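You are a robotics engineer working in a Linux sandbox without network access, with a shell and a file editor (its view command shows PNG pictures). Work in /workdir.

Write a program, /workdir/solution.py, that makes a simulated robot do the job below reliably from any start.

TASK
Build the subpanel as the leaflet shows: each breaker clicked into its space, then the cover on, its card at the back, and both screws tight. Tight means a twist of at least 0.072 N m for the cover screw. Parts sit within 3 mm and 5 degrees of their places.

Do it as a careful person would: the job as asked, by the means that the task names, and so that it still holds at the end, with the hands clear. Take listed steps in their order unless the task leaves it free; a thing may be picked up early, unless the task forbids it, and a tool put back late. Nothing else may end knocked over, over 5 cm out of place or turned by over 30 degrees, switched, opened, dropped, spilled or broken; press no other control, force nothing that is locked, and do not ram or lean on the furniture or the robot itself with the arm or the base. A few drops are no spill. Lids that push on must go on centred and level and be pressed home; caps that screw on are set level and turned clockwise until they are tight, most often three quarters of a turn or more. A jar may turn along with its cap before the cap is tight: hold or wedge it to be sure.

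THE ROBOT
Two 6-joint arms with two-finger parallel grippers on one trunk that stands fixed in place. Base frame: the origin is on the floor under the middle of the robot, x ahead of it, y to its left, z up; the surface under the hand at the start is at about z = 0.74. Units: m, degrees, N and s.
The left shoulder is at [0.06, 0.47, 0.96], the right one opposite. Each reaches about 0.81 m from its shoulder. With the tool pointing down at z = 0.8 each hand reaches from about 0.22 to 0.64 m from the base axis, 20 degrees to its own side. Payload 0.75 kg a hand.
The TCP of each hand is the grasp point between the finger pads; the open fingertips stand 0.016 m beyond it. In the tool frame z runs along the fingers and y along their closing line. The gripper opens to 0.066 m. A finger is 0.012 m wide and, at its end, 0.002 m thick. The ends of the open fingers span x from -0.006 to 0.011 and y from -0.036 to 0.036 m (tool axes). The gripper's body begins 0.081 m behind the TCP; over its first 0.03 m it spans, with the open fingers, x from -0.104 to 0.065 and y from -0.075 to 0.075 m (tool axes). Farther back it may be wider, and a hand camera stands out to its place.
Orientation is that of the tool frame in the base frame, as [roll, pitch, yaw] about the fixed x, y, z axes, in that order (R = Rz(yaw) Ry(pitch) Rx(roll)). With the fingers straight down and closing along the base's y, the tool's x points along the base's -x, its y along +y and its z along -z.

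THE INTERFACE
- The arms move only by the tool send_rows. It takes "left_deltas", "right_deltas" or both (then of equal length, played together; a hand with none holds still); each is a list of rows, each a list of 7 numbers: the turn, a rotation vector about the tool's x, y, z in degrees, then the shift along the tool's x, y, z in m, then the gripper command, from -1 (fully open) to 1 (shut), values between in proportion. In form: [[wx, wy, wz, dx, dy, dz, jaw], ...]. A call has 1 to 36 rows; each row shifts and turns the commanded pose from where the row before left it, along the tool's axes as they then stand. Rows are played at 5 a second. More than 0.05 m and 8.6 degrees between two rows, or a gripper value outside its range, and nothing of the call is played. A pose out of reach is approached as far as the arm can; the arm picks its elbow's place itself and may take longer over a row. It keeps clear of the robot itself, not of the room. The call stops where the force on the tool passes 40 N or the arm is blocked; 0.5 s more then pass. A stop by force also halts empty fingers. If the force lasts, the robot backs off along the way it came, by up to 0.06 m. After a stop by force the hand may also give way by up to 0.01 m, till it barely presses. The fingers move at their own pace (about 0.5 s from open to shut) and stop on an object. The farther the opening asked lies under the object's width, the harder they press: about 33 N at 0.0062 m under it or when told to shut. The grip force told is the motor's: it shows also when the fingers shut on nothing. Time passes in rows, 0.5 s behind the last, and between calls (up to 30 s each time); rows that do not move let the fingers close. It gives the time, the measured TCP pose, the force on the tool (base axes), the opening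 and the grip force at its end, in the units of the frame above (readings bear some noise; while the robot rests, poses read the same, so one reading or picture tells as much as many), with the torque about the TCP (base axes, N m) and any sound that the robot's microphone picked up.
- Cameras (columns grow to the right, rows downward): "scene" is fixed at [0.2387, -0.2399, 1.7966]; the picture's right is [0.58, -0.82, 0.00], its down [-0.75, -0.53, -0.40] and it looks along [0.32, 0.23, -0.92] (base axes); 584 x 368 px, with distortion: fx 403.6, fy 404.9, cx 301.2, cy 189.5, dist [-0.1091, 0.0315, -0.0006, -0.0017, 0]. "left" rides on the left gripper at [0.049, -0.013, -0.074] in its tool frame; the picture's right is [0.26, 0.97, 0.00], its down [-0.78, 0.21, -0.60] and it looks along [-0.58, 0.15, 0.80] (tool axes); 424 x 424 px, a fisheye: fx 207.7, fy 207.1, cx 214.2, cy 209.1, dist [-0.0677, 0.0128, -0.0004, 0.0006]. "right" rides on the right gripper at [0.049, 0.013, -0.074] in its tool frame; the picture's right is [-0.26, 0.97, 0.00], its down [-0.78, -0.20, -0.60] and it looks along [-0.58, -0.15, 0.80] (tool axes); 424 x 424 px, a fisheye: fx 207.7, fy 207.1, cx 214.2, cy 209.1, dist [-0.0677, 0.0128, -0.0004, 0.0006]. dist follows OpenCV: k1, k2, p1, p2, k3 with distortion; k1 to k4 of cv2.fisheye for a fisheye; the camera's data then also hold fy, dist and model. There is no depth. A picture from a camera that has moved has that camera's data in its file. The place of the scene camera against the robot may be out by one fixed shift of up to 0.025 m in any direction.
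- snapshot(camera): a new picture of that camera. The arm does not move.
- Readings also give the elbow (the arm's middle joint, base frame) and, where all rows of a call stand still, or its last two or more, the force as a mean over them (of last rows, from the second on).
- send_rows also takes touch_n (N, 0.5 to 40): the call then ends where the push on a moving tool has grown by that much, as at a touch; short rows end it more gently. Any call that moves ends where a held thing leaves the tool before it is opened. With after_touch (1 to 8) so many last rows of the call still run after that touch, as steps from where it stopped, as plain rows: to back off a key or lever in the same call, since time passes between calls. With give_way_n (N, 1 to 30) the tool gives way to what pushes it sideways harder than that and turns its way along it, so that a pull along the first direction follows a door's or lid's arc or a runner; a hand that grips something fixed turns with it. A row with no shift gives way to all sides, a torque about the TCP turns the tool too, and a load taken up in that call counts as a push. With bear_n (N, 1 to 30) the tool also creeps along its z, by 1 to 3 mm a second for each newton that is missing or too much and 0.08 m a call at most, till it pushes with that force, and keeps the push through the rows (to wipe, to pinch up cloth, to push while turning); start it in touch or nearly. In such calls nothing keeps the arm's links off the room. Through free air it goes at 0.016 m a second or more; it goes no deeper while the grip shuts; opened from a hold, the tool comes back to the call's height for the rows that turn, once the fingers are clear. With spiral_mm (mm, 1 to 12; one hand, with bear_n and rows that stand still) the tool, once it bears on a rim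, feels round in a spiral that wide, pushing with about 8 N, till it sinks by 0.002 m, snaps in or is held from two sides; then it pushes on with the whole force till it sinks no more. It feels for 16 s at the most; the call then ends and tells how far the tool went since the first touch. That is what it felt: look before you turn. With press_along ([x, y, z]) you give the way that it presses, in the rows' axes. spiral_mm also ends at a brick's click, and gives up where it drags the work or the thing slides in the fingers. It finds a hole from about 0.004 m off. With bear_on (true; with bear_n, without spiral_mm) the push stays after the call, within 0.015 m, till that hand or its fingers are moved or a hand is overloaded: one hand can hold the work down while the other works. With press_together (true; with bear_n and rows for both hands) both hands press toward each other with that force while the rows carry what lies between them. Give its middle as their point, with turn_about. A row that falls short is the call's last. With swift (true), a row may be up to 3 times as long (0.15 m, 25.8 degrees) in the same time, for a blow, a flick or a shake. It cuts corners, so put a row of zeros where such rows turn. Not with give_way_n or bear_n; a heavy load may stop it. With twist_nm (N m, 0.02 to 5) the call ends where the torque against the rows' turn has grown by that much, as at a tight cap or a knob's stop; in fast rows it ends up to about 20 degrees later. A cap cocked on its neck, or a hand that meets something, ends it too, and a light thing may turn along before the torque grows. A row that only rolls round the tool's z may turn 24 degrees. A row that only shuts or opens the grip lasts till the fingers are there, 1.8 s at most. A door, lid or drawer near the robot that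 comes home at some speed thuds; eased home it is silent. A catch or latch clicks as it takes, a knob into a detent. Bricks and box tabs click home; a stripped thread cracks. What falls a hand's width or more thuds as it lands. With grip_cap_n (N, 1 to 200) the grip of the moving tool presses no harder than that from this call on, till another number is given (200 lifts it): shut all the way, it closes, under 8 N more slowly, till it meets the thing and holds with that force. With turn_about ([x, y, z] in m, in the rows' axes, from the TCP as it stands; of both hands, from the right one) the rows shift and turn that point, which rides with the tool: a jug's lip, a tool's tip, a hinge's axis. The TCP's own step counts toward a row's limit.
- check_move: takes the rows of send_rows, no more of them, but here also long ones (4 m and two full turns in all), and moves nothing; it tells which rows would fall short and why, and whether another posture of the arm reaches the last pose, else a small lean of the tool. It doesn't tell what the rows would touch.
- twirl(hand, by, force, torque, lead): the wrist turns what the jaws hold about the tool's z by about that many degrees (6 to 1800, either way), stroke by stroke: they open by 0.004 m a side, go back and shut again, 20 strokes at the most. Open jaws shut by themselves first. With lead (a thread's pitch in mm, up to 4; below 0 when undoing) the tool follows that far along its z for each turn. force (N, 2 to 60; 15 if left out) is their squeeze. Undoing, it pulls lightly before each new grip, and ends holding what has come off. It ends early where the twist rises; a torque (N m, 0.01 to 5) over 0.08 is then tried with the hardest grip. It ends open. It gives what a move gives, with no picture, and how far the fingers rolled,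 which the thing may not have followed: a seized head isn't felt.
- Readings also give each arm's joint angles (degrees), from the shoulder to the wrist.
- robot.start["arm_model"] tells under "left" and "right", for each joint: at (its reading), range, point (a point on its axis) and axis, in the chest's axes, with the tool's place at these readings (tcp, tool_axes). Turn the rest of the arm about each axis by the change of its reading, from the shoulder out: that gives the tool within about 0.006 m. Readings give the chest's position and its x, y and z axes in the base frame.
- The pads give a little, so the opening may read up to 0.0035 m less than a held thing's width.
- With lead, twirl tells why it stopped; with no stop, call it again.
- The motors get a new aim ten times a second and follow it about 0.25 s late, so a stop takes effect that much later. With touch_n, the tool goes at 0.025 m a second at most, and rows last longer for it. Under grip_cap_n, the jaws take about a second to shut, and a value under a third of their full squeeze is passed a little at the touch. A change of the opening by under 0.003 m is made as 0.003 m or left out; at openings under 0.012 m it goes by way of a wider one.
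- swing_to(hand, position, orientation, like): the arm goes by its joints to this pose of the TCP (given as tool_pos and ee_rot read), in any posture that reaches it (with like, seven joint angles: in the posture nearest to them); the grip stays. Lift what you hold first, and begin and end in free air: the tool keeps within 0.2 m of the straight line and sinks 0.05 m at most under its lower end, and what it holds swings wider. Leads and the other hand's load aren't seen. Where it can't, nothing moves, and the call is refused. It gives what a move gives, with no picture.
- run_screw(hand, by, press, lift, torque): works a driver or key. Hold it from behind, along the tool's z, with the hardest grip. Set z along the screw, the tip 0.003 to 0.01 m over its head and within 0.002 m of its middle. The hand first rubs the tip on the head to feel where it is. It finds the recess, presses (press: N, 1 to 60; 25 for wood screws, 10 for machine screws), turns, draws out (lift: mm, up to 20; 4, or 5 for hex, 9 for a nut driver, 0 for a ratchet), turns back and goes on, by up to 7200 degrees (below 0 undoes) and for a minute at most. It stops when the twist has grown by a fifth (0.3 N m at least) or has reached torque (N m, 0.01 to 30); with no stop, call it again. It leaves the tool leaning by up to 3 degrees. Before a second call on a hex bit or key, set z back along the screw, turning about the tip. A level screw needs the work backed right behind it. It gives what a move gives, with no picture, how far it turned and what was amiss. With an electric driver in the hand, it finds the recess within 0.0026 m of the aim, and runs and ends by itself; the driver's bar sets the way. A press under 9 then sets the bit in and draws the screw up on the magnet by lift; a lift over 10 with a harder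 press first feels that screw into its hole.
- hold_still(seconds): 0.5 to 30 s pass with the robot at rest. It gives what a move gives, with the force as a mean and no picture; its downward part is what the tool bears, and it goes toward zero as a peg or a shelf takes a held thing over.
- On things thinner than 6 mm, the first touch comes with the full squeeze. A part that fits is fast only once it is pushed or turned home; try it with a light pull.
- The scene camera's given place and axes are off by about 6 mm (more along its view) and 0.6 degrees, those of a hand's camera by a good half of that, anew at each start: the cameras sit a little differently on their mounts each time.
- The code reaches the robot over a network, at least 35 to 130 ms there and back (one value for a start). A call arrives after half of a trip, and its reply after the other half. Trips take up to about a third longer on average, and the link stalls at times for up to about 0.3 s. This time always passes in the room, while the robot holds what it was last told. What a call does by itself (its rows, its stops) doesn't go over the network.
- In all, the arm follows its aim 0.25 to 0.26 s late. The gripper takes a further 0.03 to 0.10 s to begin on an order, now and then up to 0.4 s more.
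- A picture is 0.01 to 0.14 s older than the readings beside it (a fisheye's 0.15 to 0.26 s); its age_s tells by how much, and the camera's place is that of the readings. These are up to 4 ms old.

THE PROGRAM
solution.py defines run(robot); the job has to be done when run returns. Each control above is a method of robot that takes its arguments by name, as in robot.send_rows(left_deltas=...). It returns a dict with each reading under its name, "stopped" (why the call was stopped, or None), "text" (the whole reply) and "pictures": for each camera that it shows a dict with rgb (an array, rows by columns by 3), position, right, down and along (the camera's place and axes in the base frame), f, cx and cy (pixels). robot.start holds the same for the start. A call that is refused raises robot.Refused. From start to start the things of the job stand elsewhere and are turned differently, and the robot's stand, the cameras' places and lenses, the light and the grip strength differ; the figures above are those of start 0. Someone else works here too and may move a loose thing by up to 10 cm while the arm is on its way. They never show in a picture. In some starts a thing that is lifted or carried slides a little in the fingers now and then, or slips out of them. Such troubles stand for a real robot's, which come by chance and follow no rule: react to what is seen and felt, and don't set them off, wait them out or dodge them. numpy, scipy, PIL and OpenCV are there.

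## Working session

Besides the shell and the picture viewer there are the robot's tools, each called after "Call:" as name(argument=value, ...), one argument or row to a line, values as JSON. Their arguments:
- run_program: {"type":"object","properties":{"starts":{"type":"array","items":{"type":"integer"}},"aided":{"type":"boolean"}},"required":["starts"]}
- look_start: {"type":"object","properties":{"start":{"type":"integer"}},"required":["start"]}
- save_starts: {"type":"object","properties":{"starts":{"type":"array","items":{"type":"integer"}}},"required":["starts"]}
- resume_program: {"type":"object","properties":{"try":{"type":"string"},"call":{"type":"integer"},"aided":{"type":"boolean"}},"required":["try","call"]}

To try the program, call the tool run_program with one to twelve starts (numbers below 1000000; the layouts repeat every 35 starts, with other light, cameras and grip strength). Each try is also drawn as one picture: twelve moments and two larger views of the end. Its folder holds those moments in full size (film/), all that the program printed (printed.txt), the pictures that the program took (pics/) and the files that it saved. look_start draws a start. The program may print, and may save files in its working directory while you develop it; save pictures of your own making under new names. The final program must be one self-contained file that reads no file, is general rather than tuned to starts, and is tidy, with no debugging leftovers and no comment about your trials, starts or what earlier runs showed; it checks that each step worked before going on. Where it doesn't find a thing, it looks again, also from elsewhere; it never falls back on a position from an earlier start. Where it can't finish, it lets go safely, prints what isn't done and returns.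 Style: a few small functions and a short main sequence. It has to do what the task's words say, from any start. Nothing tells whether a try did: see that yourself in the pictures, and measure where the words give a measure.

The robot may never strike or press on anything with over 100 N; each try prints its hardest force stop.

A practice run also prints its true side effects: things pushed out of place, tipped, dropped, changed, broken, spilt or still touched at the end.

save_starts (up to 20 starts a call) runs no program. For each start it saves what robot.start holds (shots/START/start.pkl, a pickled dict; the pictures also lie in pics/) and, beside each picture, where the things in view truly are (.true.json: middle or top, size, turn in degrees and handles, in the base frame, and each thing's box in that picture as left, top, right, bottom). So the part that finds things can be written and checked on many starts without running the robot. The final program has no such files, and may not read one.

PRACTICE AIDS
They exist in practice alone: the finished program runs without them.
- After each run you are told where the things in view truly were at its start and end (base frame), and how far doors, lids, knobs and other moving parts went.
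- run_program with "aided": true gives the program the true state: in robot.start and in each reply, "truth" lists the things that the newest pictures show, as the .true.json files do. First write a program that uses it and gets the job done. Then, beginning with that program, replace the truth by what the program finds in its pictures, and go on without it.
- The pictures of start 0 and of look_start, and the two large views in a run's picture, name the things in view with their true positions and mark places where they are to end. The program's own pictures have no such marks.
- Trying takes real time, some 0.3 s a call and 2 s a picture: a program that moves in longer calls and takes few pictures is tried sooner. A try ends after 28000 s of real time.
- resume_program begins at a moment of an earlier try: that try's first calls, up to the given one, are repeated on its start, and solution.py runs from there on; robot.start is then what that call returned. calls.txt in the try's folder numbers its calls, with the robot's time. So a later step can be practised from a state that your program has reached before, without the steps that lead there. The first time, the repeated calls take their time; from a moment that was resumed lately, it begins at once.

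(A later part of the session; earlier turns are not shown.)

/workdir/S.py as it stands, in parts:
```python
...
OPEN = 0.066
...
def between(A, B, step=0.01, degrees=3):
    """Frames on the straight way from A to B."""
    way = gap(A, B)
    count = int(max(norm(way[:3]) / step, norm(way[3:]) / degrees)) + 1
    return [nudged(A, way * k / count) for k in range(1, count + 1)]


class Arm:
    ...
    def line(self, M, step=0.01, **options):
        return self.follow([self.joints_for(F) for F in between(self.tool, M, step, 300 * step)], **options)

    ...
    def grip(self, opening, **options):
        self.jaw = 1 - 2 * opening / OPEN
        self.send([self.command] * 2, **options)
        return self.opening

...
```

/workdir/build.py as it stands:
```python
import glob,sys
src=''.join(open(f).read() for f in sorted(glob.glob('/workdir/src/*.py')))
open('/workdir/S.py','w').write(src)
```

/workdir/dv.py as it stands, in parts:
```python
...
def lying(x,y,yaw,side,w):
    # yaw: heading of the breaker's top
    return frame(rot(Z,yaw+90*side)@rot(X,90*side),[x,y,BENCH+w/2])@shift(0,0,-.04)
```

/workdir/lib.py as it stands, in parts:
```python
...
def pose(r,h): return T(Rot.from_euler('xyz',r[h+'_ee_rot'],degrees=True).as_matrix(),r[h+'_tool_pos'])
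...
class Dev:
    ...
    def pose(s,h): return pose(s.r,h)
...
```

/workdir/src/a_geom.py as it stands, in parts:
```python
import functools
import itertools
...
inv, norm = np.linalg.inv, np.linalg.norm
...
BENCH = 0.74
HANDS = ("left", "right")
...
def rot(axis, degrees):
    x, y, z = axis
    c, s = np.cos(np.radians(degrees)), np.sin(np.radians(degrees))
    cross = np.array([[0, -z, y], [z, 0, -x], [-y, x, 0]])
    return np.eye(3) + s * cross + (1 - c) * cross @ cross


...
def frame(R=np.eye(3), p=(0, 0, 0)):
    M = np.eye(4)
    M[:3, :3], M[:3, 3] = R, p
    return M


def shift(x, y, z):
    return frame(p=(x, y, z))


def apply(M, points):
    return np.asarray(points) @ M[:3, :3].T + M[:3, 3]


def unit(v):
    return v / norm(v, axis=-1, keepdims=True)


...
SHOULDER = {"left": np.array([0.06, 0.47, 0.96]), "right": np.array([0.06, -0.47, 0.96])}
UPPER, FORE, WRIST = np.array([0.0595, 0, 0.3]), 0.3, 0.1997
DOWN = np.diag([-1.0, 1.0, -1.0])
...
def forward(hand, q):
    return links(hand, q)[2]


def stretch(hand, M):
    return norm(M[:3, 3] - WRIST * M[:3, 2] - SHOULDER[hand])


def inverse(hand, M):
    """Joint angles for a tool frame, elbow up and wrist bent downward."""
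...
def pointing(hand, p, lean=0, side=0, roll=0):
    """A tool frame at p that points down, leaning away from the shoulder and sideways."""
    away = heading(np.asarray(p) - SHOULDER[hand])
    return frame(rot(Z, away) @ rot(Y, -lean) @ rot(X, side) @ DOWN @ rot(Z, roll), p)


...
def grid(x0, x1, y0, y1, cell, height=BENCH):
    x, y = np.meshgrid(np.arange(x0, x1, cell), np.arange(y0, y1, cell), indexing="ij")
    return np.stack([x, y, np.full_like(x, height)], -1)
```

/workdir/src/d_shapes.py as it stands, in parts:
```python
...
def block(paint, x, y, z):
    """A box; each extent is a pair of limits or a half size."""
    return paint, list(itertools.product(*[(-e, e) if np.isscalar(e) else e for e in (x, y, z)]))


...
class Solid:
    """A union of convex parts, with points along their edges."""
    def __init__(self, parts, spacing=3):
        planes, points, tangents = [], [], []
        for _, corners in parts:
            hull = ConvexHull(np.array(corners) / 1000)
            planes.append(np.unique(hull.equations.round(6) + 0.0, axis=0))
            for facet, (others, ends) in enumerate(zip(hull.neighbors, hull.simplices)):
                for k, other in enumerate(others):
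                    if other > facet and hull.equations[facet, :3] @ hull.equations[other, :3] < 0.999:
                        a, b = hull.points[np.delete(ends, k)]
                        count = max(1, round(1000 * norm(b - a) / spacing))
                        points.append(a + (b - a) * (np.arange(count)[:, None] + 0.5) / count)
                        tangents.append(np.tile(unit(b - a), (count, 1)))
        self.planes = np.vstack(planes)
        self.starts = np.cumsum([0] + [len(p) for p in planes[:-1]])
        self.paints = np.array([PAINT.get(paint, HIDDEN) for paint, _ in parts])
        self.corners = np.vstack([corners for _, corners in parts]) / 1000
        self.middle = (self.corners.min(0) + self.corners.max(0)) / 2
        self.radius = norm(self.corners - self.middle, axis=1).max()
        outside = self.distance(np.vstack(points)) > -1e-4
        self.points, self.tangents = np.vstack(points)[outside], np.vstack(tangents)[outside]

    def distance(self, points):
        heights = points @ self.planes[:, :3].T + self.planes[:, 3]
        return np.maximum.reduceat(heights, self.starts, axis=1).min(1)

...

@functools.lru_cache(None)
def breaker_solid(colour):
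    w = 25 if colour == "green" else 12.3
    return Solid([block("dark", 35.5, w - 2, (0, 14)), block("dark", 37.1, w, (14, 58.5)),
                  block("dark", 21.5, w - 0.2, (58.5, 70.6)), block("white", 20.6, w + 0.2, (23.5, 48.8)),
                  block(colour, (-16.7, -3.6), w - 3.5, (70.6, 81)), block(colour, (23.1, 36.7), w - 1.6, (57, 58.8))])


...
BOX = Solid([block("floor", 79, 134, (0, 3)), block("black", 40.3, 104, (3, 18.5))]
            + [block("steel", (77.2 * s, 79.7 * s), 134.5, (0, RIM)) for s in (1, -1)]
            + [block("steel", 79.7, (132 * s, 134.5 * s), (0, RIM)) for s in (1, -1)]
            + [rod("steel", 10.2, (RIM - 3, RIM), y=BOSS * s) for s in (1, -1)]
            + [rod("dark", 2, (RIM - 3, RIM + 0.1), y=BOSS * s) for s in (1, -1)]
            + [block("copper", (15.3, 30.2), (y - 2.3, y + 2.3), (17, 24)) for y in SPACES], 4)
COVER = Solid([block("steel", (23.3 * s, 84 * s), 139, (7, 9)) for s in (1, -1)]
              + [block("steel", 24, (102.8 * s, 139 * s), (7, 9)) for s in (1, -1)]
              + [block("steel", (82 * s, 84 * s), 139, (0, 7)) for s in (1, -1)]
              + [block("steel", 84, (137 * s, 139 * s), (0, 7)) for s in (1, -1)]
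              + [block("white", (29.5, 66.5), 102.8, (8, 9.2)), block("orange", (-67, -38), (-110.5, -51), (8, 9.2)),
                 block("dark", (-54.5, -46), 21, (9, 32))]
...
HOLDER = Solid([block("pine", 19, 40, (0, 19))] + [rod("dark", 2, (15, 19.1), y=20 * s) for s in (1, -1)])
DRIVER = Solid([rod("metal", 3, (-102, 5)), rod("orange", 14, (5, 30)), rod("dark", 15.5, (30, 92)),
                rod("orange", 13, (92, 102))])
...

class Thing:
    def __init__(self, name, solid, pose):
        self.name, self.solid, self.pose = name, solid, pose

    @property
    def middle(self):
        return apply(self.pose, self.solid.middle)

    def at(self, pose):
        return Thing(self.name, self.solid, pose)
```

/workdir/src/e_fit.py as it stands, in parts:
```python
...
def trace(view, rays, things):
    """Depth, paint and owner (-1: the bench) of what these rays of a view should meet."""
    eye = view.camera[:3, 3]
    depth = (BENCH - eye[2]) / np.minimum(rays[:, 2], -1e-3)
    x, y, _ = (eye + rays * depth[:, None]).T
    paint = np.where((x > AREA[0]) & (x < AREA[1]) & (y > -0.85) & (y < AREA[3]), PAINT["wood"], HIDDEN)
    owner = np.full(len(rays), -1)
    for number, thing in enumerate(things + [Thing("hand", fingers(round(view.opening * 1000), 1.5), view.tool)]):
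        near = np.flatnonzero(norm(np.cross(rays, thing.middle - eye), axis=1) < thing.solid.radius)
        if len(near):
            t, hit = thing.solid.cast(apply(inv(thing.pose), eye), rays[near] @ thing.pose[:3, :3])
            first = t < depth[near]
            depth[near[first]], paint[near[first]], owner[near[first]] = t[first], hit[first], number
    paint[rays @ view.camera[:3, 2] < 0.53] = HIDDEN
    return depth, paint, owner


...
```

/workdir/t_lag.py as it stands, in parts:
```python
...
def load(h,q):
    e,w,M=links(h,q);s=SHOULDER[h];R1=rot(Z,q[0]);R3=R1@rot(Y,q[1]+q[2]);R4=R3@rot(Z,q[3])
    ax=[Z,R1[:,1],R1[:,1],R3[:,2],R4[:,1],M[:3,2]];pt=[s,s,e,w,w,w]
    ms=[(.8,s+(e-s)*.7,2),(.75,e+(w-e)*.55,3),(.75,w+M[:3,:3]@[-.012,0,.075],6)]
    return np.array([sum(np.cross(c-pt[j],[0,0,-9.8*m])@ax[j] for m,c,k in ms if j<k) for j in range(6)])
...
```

View /workdir/v/a.png

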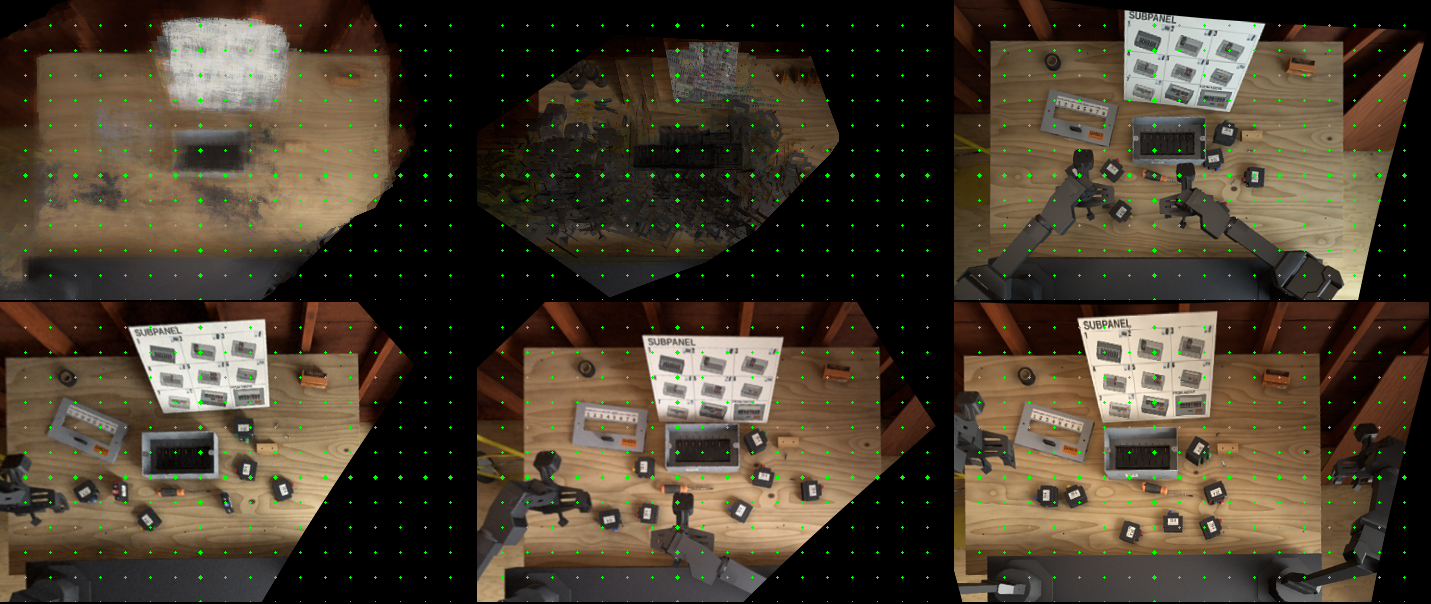

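```bash
cd /workdir
python3 - <<'E'
s=open('src/d_shapes.py').read()
s=s.replace('''        self.points, self.tangents = np.vstack(points)[outside], np.vstack(tangents)[outside]
''','''        self.points, self.tangents = np.vstack(points)[outside], np.vstack(tangents)[outside]
        self.shell = np.vstack([self.corners, self.points[::max(1, round(12 / spacing))]])
''')
a=s.index("@functools.lru_cache(None)\ndef fingers");b=s.index("class Thing")
s=s[:a]+'''def finger_parts(opening, grown=0.0):
    sections = ((16.5 + grown, 6, 2), (-50, 30, 24), (-75, 30, 24))
    return [("hand", [(3 + a * (half + grown), s * (opening / 2 + b), z) for z, half, thick in sections
                      for a in (1, -1) for b in (-grown, thick + grown)]) for s in (1, -1)]


@functools.lru_cache(None)
def fingers(opening):
    """What the fingers may hide, in the tool frame."""
    return Solid(finger_parts(opening, 1.5), 20)


@functools.lru_cache(None)
def hand_solid(opening):
    """The fingers as they are and the rest of the hand with 5 mm to spare, in the tool frame."""
    housing = [(x, y, z) for x, z in ((-110, -112), (-99, -87), (-70, -83), (-35, -90), (-35, -130), (-82, -142))
               for y in (-27, 27)]
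    return Solid(finger_parts(opening) + [block("hand", (-40, 38), 80, (-130, -72)), ("hand", housing),
                                          block("hand", (30, 70), 32, (-115, -70)),
                                          block("hand", 42, 42, (-240, -130))], 9)


'''+s[b:]
s=s.replace('''    def at(self, pose):''','''    @property
    def lowest(self):
        return (self.solid.corners @ self.pose[2, :3]).min() + self.pose[2, 3]

    def at(self, pose):''')
s+='''
    def room(self, others, enough=0.03):
        """The least distance to any of the others, up to `enough`."""
        for other in others:
            if norm(self.middle - other.middle) < self.solid.radius + other.solid.radius + enough:
                for a, b in ((self, other), (other, self)):
                    points = apply(inv(b.pose) @ a.pose, a.solid.shell)
                    points = points[(abs(points - b.solid.middle) < b.solid.half + enough).all(1)]
                    enough = min(enough, b.solid.distance(points).min()) if len(points) else enough
        return enough


def hand_at(M, opening):
    return Thing("hand", hand_solid(round(opening * 1000)), M)
'''
s=s.replace("        self.radius = norm(self.corners","        self.half = self.corners.max(0) - self.middle\n        self.radius = norm(self.corners")
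open('src/d_shapes.py','w').write(s)
s=open('src/e_fit.py').read()
s=s.replace("fingers(round(view.opening * 1000), 1.5)","fingers(round(view.opening * 1000))")
open('src/e_fit.py','w').write(s)
E
cat > src/g_plan.py <<'E'


# ---------------------------------------------------------------- grips, places and ways

LIMITS = np.array([[-120, -80, 12, -135, 14, -168], [120, 67, 160, 135, 122, 168]])
REACH = 0.596
CLEAR_HEIGHT = BENCH + 0.12
TIP = shift(0.003, 0, 0.0165)
SPOTS = grid(0.27, 0.62, -0.57, 0.49, 0.03).reshape(-1, 3)

Grip = collections.namedtuple("Grip", "frame width opening")


def pinch(tip, across, tilt, width, spare, onward=0.0):
    """A grip in a thing's frame (mm): the fingers close along the heading `across` and tilt about that line."""
    R = rot(Z, across - 90) @ DOWN @ rot(Y, tilt)
    tip = np.array(tip) + onward * R[:, 2] * [1, 1, 0] + 6 * abs(R[2, 0]) * Z
    return Grip(frame(R, tip / 1000) @ inv(TIP), width / 1000, (width + spare) / 1000)


def nose_grips(breaker, tilts):
    """Grips on the ends of a breaker's nose that keep the fingers off its shoulders."""
    half = 1000 * breaker.solid.half[1]
    depth = min(20, half + 6)
    return [pinch((0, 0, 60.3 + depth * max(0, 0.36 - 1 / np.tan(np.radians(abs(tilt) + 1e-3)))),
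                  across, tilt, 43, 15, depth - half) for tilt in tilts for across in (0, 180)]


def either_way(tilts):
    return [s * tilt for tilt in tilts for s in ((1, -1) if tilt else (1,))]


def reaches(arm, M):
    if not 0.25 < stretch(arm.hand, M) < REACH or M[0, 3] - WRIST * M[0, 2] < 0.14:
        return False
    q = arm.joints_for(M)
    return (q > LIMITS[0]).all() and (q < LIMITS[1]).all()


def backed(M, distance):
    return M @ shift(0, 0, -distance)


def raised(hand, M, height):
    """A tool frame lifted, and drawn toward the shoulder if the arm is too short for that."""
    wrist = M[:3, 3] - WRIST * M[:3, 2] + height * Z - SHOULDER[hand]
    pull = min(0, np.sqrt(REACH ** 2 - wrist[2] ** 2) / norm(wrist[:2]) - 1)
    return shift(*(pull * wrist[:2]), height) @ M


def can_grip(arm, thing, grip, things, margin=0.003):
    """Whether the open hand reaches this grip and has room on its way to it."""
    M = thing.pose @ grip.frame
    if not (reaches(arm, M) and reaches(arm, backed(M, 0.035))) or hand_at(M, grip.opening).lowest < BENCH + 0.001:
        return False
    others = [other for other in things if other.name != thing.name or other.solid is not thing.solid
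              or other.tag != thing.tag]
    ways = [M, backed(M, 0.035), raised(arm.hand, M, 0.04), raised(arm.hand, backed(M, 0.035), 0.04)]
    return all(hand_at(F, grip.opening).room(others, margin) >= margin for F in ways)


def overhead(arm, M, load, things):
    """A tool frame moved up, and inward where need be, till the hand and its load clear everything."""
    for _ in range(20):
        parts = [hand_at(M, OPEN)] + [thing.at(M @ inv(grip.frame)) for thing, grip in load]
        short = CLEAR_HEIGHT - min(part.lowest for part in parts)
        if short < 0.001 and all(part.room(things, 0.02) >= 0.02 for part in parts):
            break
        inward = 0.015 * unit((SHOULDER[arm.hand] - M[:3, 3]) * [1, 1, 0])
        M = raised(arm.hand, M, short) if short >= 0.001 else shift(*inward) @ M
    return M


def route(arm, M, load, things):
    """Joint angles from where the arm is, up, across and down to a tool frame."""
    def joints(F):
        return np.clip(arm.joints_for(F), LIMITS[0] - 3, LIMITS[1] + 3)
    A, B = overhead(arm, arm.tool, load, things), overhead(arm, M, load, things)
    count = int(abs(joints(B) - joints(A)).max() / 4) + 2
    across = [overhead(arm, forward(arm.hand, q + arm.error[:6]), load, things)
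              for q in np.linspace(joints(A), joints(B), count)[1:]]
    return [joints(F) for F in between(arm.tool, A, 0.02) + across + between(B, M, 0.015)]


def vantage(arm, point, distance, things, slant=0):
    """A tool frame clear of everything from which the hand's camera sees a point well, or None."""
    for lean in (5, 15, 25, 35, 45, 55):
        M = pointing(arm.hand, point, lean, slant)
        camera = M @ arm.mount
        M[:3, 3] += point - distance * unit(camera[:3, 2] - 0.5 * camera[:3, 1]) - camera[:3, 3]
        M = overhead(arm, M, [], things)
        if reaches(arm, M):
            return M
    return None
E
sed -i 's/^import functools/import collections\nimport functools/' src/a_geom.py
python3 - <<'E'
s=open('/workdir/src/g_plan.py').read()
s=s.replace('''def can_grip(arm, thing, grip, things, margin=0.003):''','''def can_grip(arm, thing, grip, others, margin=0.003):''')
s=s.replace('''    others = [other for other in things if other.name != thing.name or other.solid is not thing.solid
              or other.tag != thing.tag]
''','')
s+='''

def resting(thing, spot, yaw, up=None):
    """The thing on the bench at a spot, turned by `yaw`; `up` is the direction in its own frame that points up."""
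    R = thing.pose[:3, :3] if up is None else Rotation.align_vectors([Z], [up])[0].as_matrix()
    placed = thing.at(frame(rot(Z, yaw) @ R))
    return placed.at(shift(*(spot - placed.middle)[:2], BENCH - placed.lowest) @ placed.pose)


def free_spots(others, home):
    """Spots on the bench, the roomy ones near `home` first."""
    room = np.min([other.solid.distance(apply(inv(other.pose), SPOTS + 0.005 * Z)) for other in others], axis=0)
    order = np.argsort(0.12 * norm(SPOTS[:, :2] - home, axis=1) - np.minimum(room, 0.11))
    return SPOTS[order][room[order] > 0.035]


def find_place(arm, thing, grip, up, others, spots, good, keep_out=()):
    """A place on the bench where this arm can set the thing down, and that `good` accepts."""
    turned = [resting(thing, np.zeros(3), yaw, up) for yaw in range(0, 360, 15)]
    for spot in spots:
        places = [option.at(shift(*spot[:2], 0) @ option.pose) for option in turned]
        places = [place for place in places if reaches(arm, place.pose @ grip.frame)]
        for place in sorted(places, key=lambda p: abs(arm.joints_for(p.pose @ grip.frame)[3:] - [0, 60, 0]) @ [1, 1, 0.2]):
            if place.room(others + list(keep_out), 0.02) >= 0.02 and can_grip(arm, place, grip, others, 0.012) \\
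                    and good(place):
                return place
    return None
'''
open('/workdir/src/g_plan.py','w').write(s)
E
python3 build.py; cat > layouts.py <<'E'
"""true layouts as Things, for offline planner tests"""
from dv import *
import json,glob
class FakeArm:
    def __init__(s,h,err=None): s.hand=h;s.error=np.zeros(12) if err is None else err
    def joints_for(s,M): return inverse(s.hand,M)-s.error[:6]
def layout(s):
    T={}
    for f in glob.glob(f'shots/{s}/pics/*.true.json'):
        for t in json.load(open(f))['things']: T[(t['name'],tuple(t['centre']))]=t
    th=[]
    for t in T.values():
        c=np.array(t['centre']);n=t['name']
        if 'breaker' in n:
            col='green' if 'double' in n else 'red'
            th.append(Thing(col,breaker_solid(col),lying(c[0],c[1],t['yaw']+180,-1,t['size'][0]) if t['tilt']>45 else frame(rot(Z,t['yaw']+90),[c[0],c[1],.74])))
        elif n=='panel cover': th.append(Thing('cover',COVER,frame(rot(Z,t['yaw']+90),[c[0],c[1],.74])))
        elif 'box' in n: th.append(Thing('box',BOX,frame(rot(Z,t['yaw']+90),[c[0],c[1],.74])))
        elif 'driver' in n: th.append(Thing('driver',DRIVER,frame(rot(Z,t['yaw']+180)@rot(Y,90),c)))
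        elif 'holder' in n: th.append(Thing('holder',HOLDER,frame(rot(Z,t['yaw']+90),[c[0],c[1],.74])))
    return th
E
cat > t1.py <<'E'
from layouts import *
import time
A=[FakeArm(h) for h in HANDS];t0=time.time()
for s in range(35):
    th=layout(s);o=[]
    for t in th:
        others=[x for x in th if x is not t]
        if t.name in('red','green'):
            ly=abs(t.pose[2,2])<.5
            def best(others):
              for tilt in ((55,45,65,75,85,90) if ly else (0,15,30,45,60)):
                if any(can_grip(a,t,g,others) for a in A for g in nose_grips(t,either_way([tilt])) if (t.pose@g.frame)[2,2]<-.3): return tilt
            b=best(others)
            o.append(t.name[0]+('' if ly else '^')+(str(b) if b is not None else '-REACH' if best([]) is None else '-BLOCK'))
        if t.name=='cover':
            o.append('C%s'%next((k for k in either_way([0,15,30,45,55]) if any(can_grip(A[0],t,pinch((-50,0,12),a,k,9,20),[]) for a in(0,180))),'-'))
    print(s,' '.join(o))
print(time.time()-t0)
E
python3 t1.py
```

```text
0 C- g-REACH r65 r55 r55 r^0 r55 r75
1 C0 g-REACH r^0 r65 r55 r^0 r85 r55
2 C- g85 r85 r^0 r55 r^0 r55 r75
3 C- g-REACH r65 r55 r-REACH r55 r55 r55
4 C0 g65 r55 r55 r55 r65 r55 r55
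5 C- g75 r55 r-BLOCK r55 r55 r55 r65
6 C- g55 r55 r55 r55 r55 r85 r55
7 C- g-REACH r-BLOCK r45 r55 r55 r65 r55
8 C- g-BLOCK r55 r55 r^0 r55 r55 r^0
9 C- g-REACH r85 r55 r^0 r90 r55 r85
10 C0 g-REACH r-REACH r55 r55 r85 r55 r55
11 C0 g85 r55 r85 r^0 r^0 r55 r65
12 C0 g55 r^0 r55 r75 r65 r^15 r55
13 C15 g-REACH r^0 r55 r55 r55 r75 r55
14 C- g55 r-REACH r55 r^0 r65 r55 r55
15 C- g-REACH r55 r^0 r65 r^0 r55 r65
16 C0 g55 r^0 r^0 r85 r85 r55 r55
17 C45 g-REACH r55 r55 r85 r55 r55 r55
18 C0 g55 r55 r65 r^0 r55 r85 r55
19 C0 g-REACH r65 r-BLOCK r65 r^0 r55 r65
20 C0 g-REACH r55 r55 r65 r^0 r55 r85
21 C15 g55 r85 r-BLOCK r55 r55 r85 r55
22 C0 g-REACH r55 r55 r55 r55 r55 r55
23 C0 g85 r75 r55 r^0 r^0 r75 r55
24 C0 g^0 r55 r^0 r55 r55 r65 r55
25 C- g-REACH r55 r55 r55 r75 r55 r55
26 C0 g55 r65 r55 r85 r^0 r55 r65
27 C- g65 r85 r^0 r-BLOCK r55 r55 r55
28 C15 g-BLOCK r55 r55 r^0 r55 r55 r55
29 C0 g-REACH r^0 r90 r55 r55 r85 r55
30 C0 g-REACH r^0 r55 r75 r55 r85 r65
31 C0 g55 r55 r55 r55 r55 r55 r55
32 C0 g-BLOCK r55 r55 r65 r90 r55 r55
33 C15 g-REACH r^0 r-BLOCK r-BLOCK r^0 r-BLOCK r75
34 C30 g-REACH r85 r65 r75 r^0 r55 r55
0.5440168380737305
```

```bash
cd /workdir; ls; ls src runs; wc -l src/*.py; cat src/a_geom.py src/b_arm.py
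```

```text
S.py
__pycache__
build.py
dims.py
dv.py
errfit.py
errfit2.py
ex.py
layouts.py
lib.py
mont.py
pics
runs
sfm.py
shots
solution.py
src
start0
t1.py
t2.py
t_cal.py
t_lag.py
up.py
v
runs:
003_start1
004_start0
005_start3
006_start0
006_start1
006_start2
007_start0
008_start0
008_start1
009_start0
010_start0
011_start0

src:
a_geom.py
b_arm.py
c_calib.py
d_shapes.py
e_fit.py
g_plan.py
  169 src/a_geom.py
  132 src/b_arm.py
  113 src/c_calib.py
  142 src/d_shapes.py
   83 src/e_fit.py
  119 src/g_plan.py
  758 total
import collections
import functools
import itertools

import cv2
import numpy as np
from scipy.spatial import ConvexHull
from scipy.spatial.transform import Rotation

inv, norm = np.linalg.inv, np.linalg.norm
X, Y, Z = np.eye(3)
BENCH = 0.74
HANDS = ("left", "right")


# ---------------------------------------------------------------- frames

def rot(axis, degrees):
    x, y, z = axis
    c, s = np.cos(np.radians(degrees)), np.sin(np.radians(degrees))
    cross = np.array([[0, -z, y], [z, 0, -x], [-y, x, 0]])
    return np.eye(3) + s * cross + (1 - c) * cross @ cross


def turn(vector):
    """The rotation for a rotation vector in degrees."""
    angle = norm(vector)
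    return rot(np.asarray(vector) / angle, angle) if angle > 1e-9 else np.eye(3)


def rotvec(R):
    return Rotation.from_matrix(R[:3, :3]).as_rotvec(degrees=True)


def frame(R=np.eye(3), p=(0, 0, 0)):
    M = np.eye(4)
    M[:3, :3], M[:3, 3] = R, p
    return M


def shift(x, y, z):
    return frame(p=(x, y, z))


def apply(M, points):
    return np.asarray(points) @ M[:3, :3].T + M[:3, 3]


def unit(v):
    return v / norm(v, axis=-1, keepdims=True)


def wrap(degrees):
    return (degrees + 180) % 360 - 180


def heading(v):
    return np.degrees(np.arctan2(v[1], v[0]))


def gap(A, B):
    """Shift (m) and turn (degrees) that take frame A to frame B, in base axes."""
    return np.r_[B[:3, 3] - A[:3, 3], rotvec(B[:3, :3] @ A[:3, :3].T)]


def nudged(M, step):
    return frame(turn(step[3:]) @ M[:3, :3], M[:3, 3] + step[:3])


# ---------------------------------------------------------------- arm kinematics

SHOULDER = {"left": np.array([0.06, 0.47, 0.96]), "right": np.array([0.06, -0.47, 0.96])}
UPPER, FORE, WRIST = np.array([0.0595, 0, 0.3]), 0.3, 0.1997
DOWN = np.diag([-1.0, 1.0, -1.0])


def links(hand, q):
    """Elbow, wrist and tool frame for six joint angles."""
    R = rot(Z, q[0]) @ rot(Y, q[1])
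    elbow = SHOULDER[hand] + R @ UPPER
    R = R @ rot(Y, q[2])
    wrist = elbow + FORE * R[:, 2]
    R = R @ rot(Z, q[3]) @ rot(Y, q[4]) @ rot(Z, q[5])
    return elbow, wrist, frame(R, wrist + WRIST * R[:, 2])


def forward(hand, q):
    return links(hand, q)[2]


def stretch(hand, M):
    return norm(M[:3, 3] - WRIST * M[:3, 2] - SHOULDER[hand])


def inverse(hand, M):
    """Joint angles for a tool frame, elbow up and wrist bent downward."""
    w = M[:3, 3] - WRIST * M[:3, 2] - SHOULDER[hand]
    upper, offset = norm(UPPER), np.arctan2(UPPER[0], UPPER[2])
    bend = np.arccos(np.clip((w @ w - upper ** 2 - FORE ** 2) / (2 * upper * FORE), -1, 1))
    lift = np.arctan2(norm(w[:2]), w[2]) - np.arctan2(FORE * np.sin(bend), upper + FORE * np.cos(bend))
    q = np.array([heading(w), np.degrees(lift - offset), np.degrees(bend + offset)])
    R = (rot(Z, q[0]) @ rot(Y, q[1] + q[2])).T @ M[:3, :3]
    return np.r_[q, heading(R[:, 2]), np.degrees(np.arccos(np.clip(R[2, 2], -1, 1))),
                 heading([-R[2, 0], R[2, 1]])]


def pointing(hand, p, lean=0, side=0, roll=0):
    """A tool frame at p that points down, leaning away from the shoulder and sideways."""
    away = heading(np.asarray(p) - SHOULDER[hand])
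    return frame(rot(Z, away) @ rot(Y, -lean) @ rot(X, side) @ DOWN @ rot(Z, roll), p)


# ---------------------------------------------------------------- pictures

class View:
    """A hand camera's picture with the camera's frame (x right, y down, z along the view)."""

    def __init__(self, picture, hand, q, opening):
        self.rgb, self.hand, self.q, self.opening = picture["rgb"], hand, q, opening
        self.focal = np.array([picture["f"], picture["fy"]])
        self.centre = np.array([picture["cx"], picture["cy"]])
        self.dist = picture["dist"]
        self.camera = self.tool = None

    def tones(self):
        """The picture's tones, balanced so that its wood looks as usual."""
        wood = self.rgb[wooden(self.rgb)]
        usual = wood[wood.sum(1) >= np.median(wood.sum(1))] if len(wood) > 2000 else [PAINTS["wood"]]
        return tone(self.rgb * (PAINTS["wood"] / np.median(usual, axis=0)))

    def bent(self, angle):
        k, a2 = self.dist, angle * angle
        return 1 + a2 * (k[0] + a2 * (k[1] + a2 * (k[2] + a2 * k[3])))

    def pixels(self, points):
        c = (points - self.camera[:3, 3]) @ self.camera[:3, :3]
        r = np.hypot(c[..., 0], c[..., 1]) + 1e-12
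        angle = np.arctan2(r, c[..., 2])
        scale = angle * self.bent(np.minimum(angle, 1.5)) / r
        return c[..., :2] * scale[..., None] * self.focal + self.centre

    def rays(self, pixels):
        xy = (pixels - self.centre) / self.focal
        r = angle = norm(xy, axis=-1, keepdims=True) + 1e-12
        for _ in range(8):
            angle = r / self.bent(angle)
        return np.concatenate([xy / r * np.sin(angle), np.cos(angle)], -1) @ self.camera[:3, :3].T

    def on_plane(self, pixels, height):
        d = self.rays(pixels)
        return self.camera[:3, 3] + d * (height - self.camera[2, 3]) / np.minimum(d[..., 2:], -1e-3)


def camera_frame(picture):
    axes = np.array([picture["right"], picture["down"], picture["along"]]).T
    return frame(Rotation.from_matrix(axes).as_matrix(), picture["position"])


def sample(image, pixels, method=cv2.INTER_LINEAR):
    uv = np.asarray(pixels, np.float32)
    values = cv2.remap(image, uv.reshape(-1, uv.shape[-2] if uv.ndim > 2 else 1, 2), None, method)
    return values.reshape(uv.shape[:-1] + image.shape[2:])


def grid(x0, x1, y0, y1, cell, height=BENCH):
    x, y = np.meshgrid(np.arange(x0, x1, cell), np.arange(y0, y1, cell), indexing="ij")
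    return np.stack([x, y, np.full_like(x, height)], -1)



# ---------------------------------------------------------------- arm control

OPEN = 0.066
POSE_WEIGHT = np.array([1000, 1000, 700, 0.5, 0.5, 0.6])
JOINT_SETS = np.array(list(itertools.product((0.0, 1.0), repeat=6)))[1:]
JOINT_JUMP = np.array([0.06, 0.12, 0.14, 0.17, 0.25, 0.2])


def read_pose(reply, hand):
    angles = Rotation.from_euler("xyz", reply[hand + "_ee_rot"], degrees=True)
    return frame(angles.as_matrix(), reply[hand + "_tool_pos"])


def read_joints(reply, hand):
    return inverse(hand, read_pose(reply, hand))


def lag(hand, q, side):
    """How far a joint's command has to lead it, against gravity and friction, when it turns to that side."""
    elbow, wrist, tool = links(hand, q)
    out = rot(Z, q[0])[:, 0]
    masses = np.array([0.3 * SHOULDER[hand] + 0.7 * elbow, 0.45 * elbow + 0.55 * wrist,
                       wrist + 0.075 * tool[:3, 2]]) @ out
    shoulder = 7.5 * np.sum(masses - SHOULDER[hand] @ out)
    forearm = 7.5 * np.sum(masses[1:] - elbow @ out)
    sag = np.array([0, -0.18 * shoulder, -0.12 * forearm, 0, 0, 0])
    return sag + side * np.array([0.2, 0.54 + 0.085 * abs(shoulder), 0.48, 0.26, 0.28, 0.24])


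def between(A, B, step=0.01, degrees=3):
    """Frames on the straight way from A to B."""
    way = gap(A, B)
    count = int(max(norm(way[:3]) / step, norm(way[3:]) / degrees)) + 1
    return [nudged(A, way * k / count) for k in range(1, count + 1)]


class Arm:
    """One arm: `tool` is its true tool frame, `q` its joints as read and `command` what its motors were told."""

    def __init__(self, robot, hand):
        self.robot, self.hand, self.jaw = robot, hand, -1.0
        self.mount = inv(read_pose(robot.start, hand)) @ camera_frame(robot.start["pictures"][hand])
        self.error, self.bias, self.side = np.zeros(12), np.zeros(6), np.ones(6)
        self.take(robot.start)
        self.command = self.q

    def take(self, reply):
        self.reply = reply
        self.q = read_joints(reply, self.hand)
        self.opening = reply[self.hand + "_width"]
        self.force = np.array(reply[self.hand + "_contact_force"])
        return reply

    @property
    def tool(self):
        return forward(self.hand, self.q + self.error[:6])

    def joints_for(self, M):
        return inverse(self.hand, M) - self.error[:6]

    def sync(self):
        """Sets the command outright, after a call that has changed it by an unknown amount."""
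        self.command = self.q + lag(self.hand, self.q, self.side) + self.bias
        M = forward(self.hand, self.command)
        angles = Rotation.from_matrix(M[:3, :3]).as_euler("xyz", degrees=True)
        mirror = [-1, 1, 1, 1, -1, 1, -1] if self.hand == "left" else 1
        self.take(self.robot.swing_to(hand=self.hand, position=M[:3, 3].tolist(), orientation=angles.tolist(),
                                      like=(np.insert(self.command, 2, 0) * mirror).tolist()))

    def send(self, commands, **options):
        """Plays joint commands as rows; False if the call was stopped."""
        rows, last = [], forward(self.hand, self.command)
        for q in commands:
            for M in between(last, forward(self.hand, q), 0.048, 8.4):
                step, last = inv(last) @ M, M
                rows.append((np.r_[rotvec(step), step[:3, 3], self.jaw].tolist(), M))
        for first in range(0, len(rows), 36):
            steps, frames = zip(*rows[first:first + 36])
            self.take(self.robot.send_rows(**{self.hand + "_deltas": list(steps)}, **options))
            self.command = inverse(self.hand, frames[-1])
            if self.reply["stopped"] or "out of reach" in self.reply["text"]:
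                self.command = self.q + lag(self.hand, self.q, self.side) + self.bias
                return False
        return True

    def follow(self, path, extra=0.0, free=True, **options):
        """Takes the joints along a path. In free air it also learns what is left of their lag."""
        commands, at, run = [self.command], self.q.copy(), np.zeros(6)
        for q in path:
            moving = abs(q - at) > 0.04
            side = np.where(moving, np.sign(q - at), self.side)
            run = run * (side == self.side) + moving * abs(q - at)
            at, self.side = np.where(moving, q, at), side
            commands.append(np.where(moving, q + lag(self.hand, q, side) + self.bias + extra, commands[-1]))
        done = self.send(commands[1:] + commands[-1:] * 2, **options)
        if done and free:
            self.bias += np.where(run > 0.5, 0.25, 0) * np.clip(at - self.q, -0.6, 0.6)
        return done

    def line(self, M, step=0.01, **options):
        return self.follow([self.joints_for(F) for F in between(self.tool, M, step, 300 * step)], **options)

    def settle(self, M, within=0.8, tries=8):
        """Brings the tool to within so many mm of a frame, turning as few of the sticky joints as will do."""
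        extra = np.zeros(6)
        for _ in range(tries):
            miss = gap(self.tool, M) * POSE_WEIGHT
            if norm(miss[:2]) < within and abs(miss[2]) < 1.5 * within and norm(miss[3:]) < 0.8:
                break
            q = self.q + self.error[:6]
            J = np.array([gap(self.tool, forward(self.hand, q + d)) for d in np.eye(6) * 0.01]).T * 100
            J *= POSE_WEIGHT[:, None]
            steps = np.linalg.pinv(J * JOINT_SETS[:, None, :]) @ miss
            cost = ((steps @ J.T - miss) ** 2).sum(1) + JOINT_SETS @ (JOINT_JUMP * norm(J, axis=0)) ** 2
            goal = self.q + steps[cost.argmin()]
            self.follow([goal], extra, free=False)
            extra += 0.6 * (goal - self.q) * JOINT_SETS[cost.argmin()]
        return norm(gap(self.tool, M)[:3]) * 1000

    def grip(self, opening, **options):
        self.jaw = 1 - 2 * opening / OPEN
        self.send([self.command] * 2, **options)
        return self.opening

    def look(self):
        picture = self.robot.snapshot(camera=self.hand)["pictures"][self.hand]
        q = inverse(self.hand, camera_frame(picture) @ inv(self.mount))
        view = View(picture, self.hand, q, self.opening)
        posed(view, self.mount, self.error)
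        return view
```

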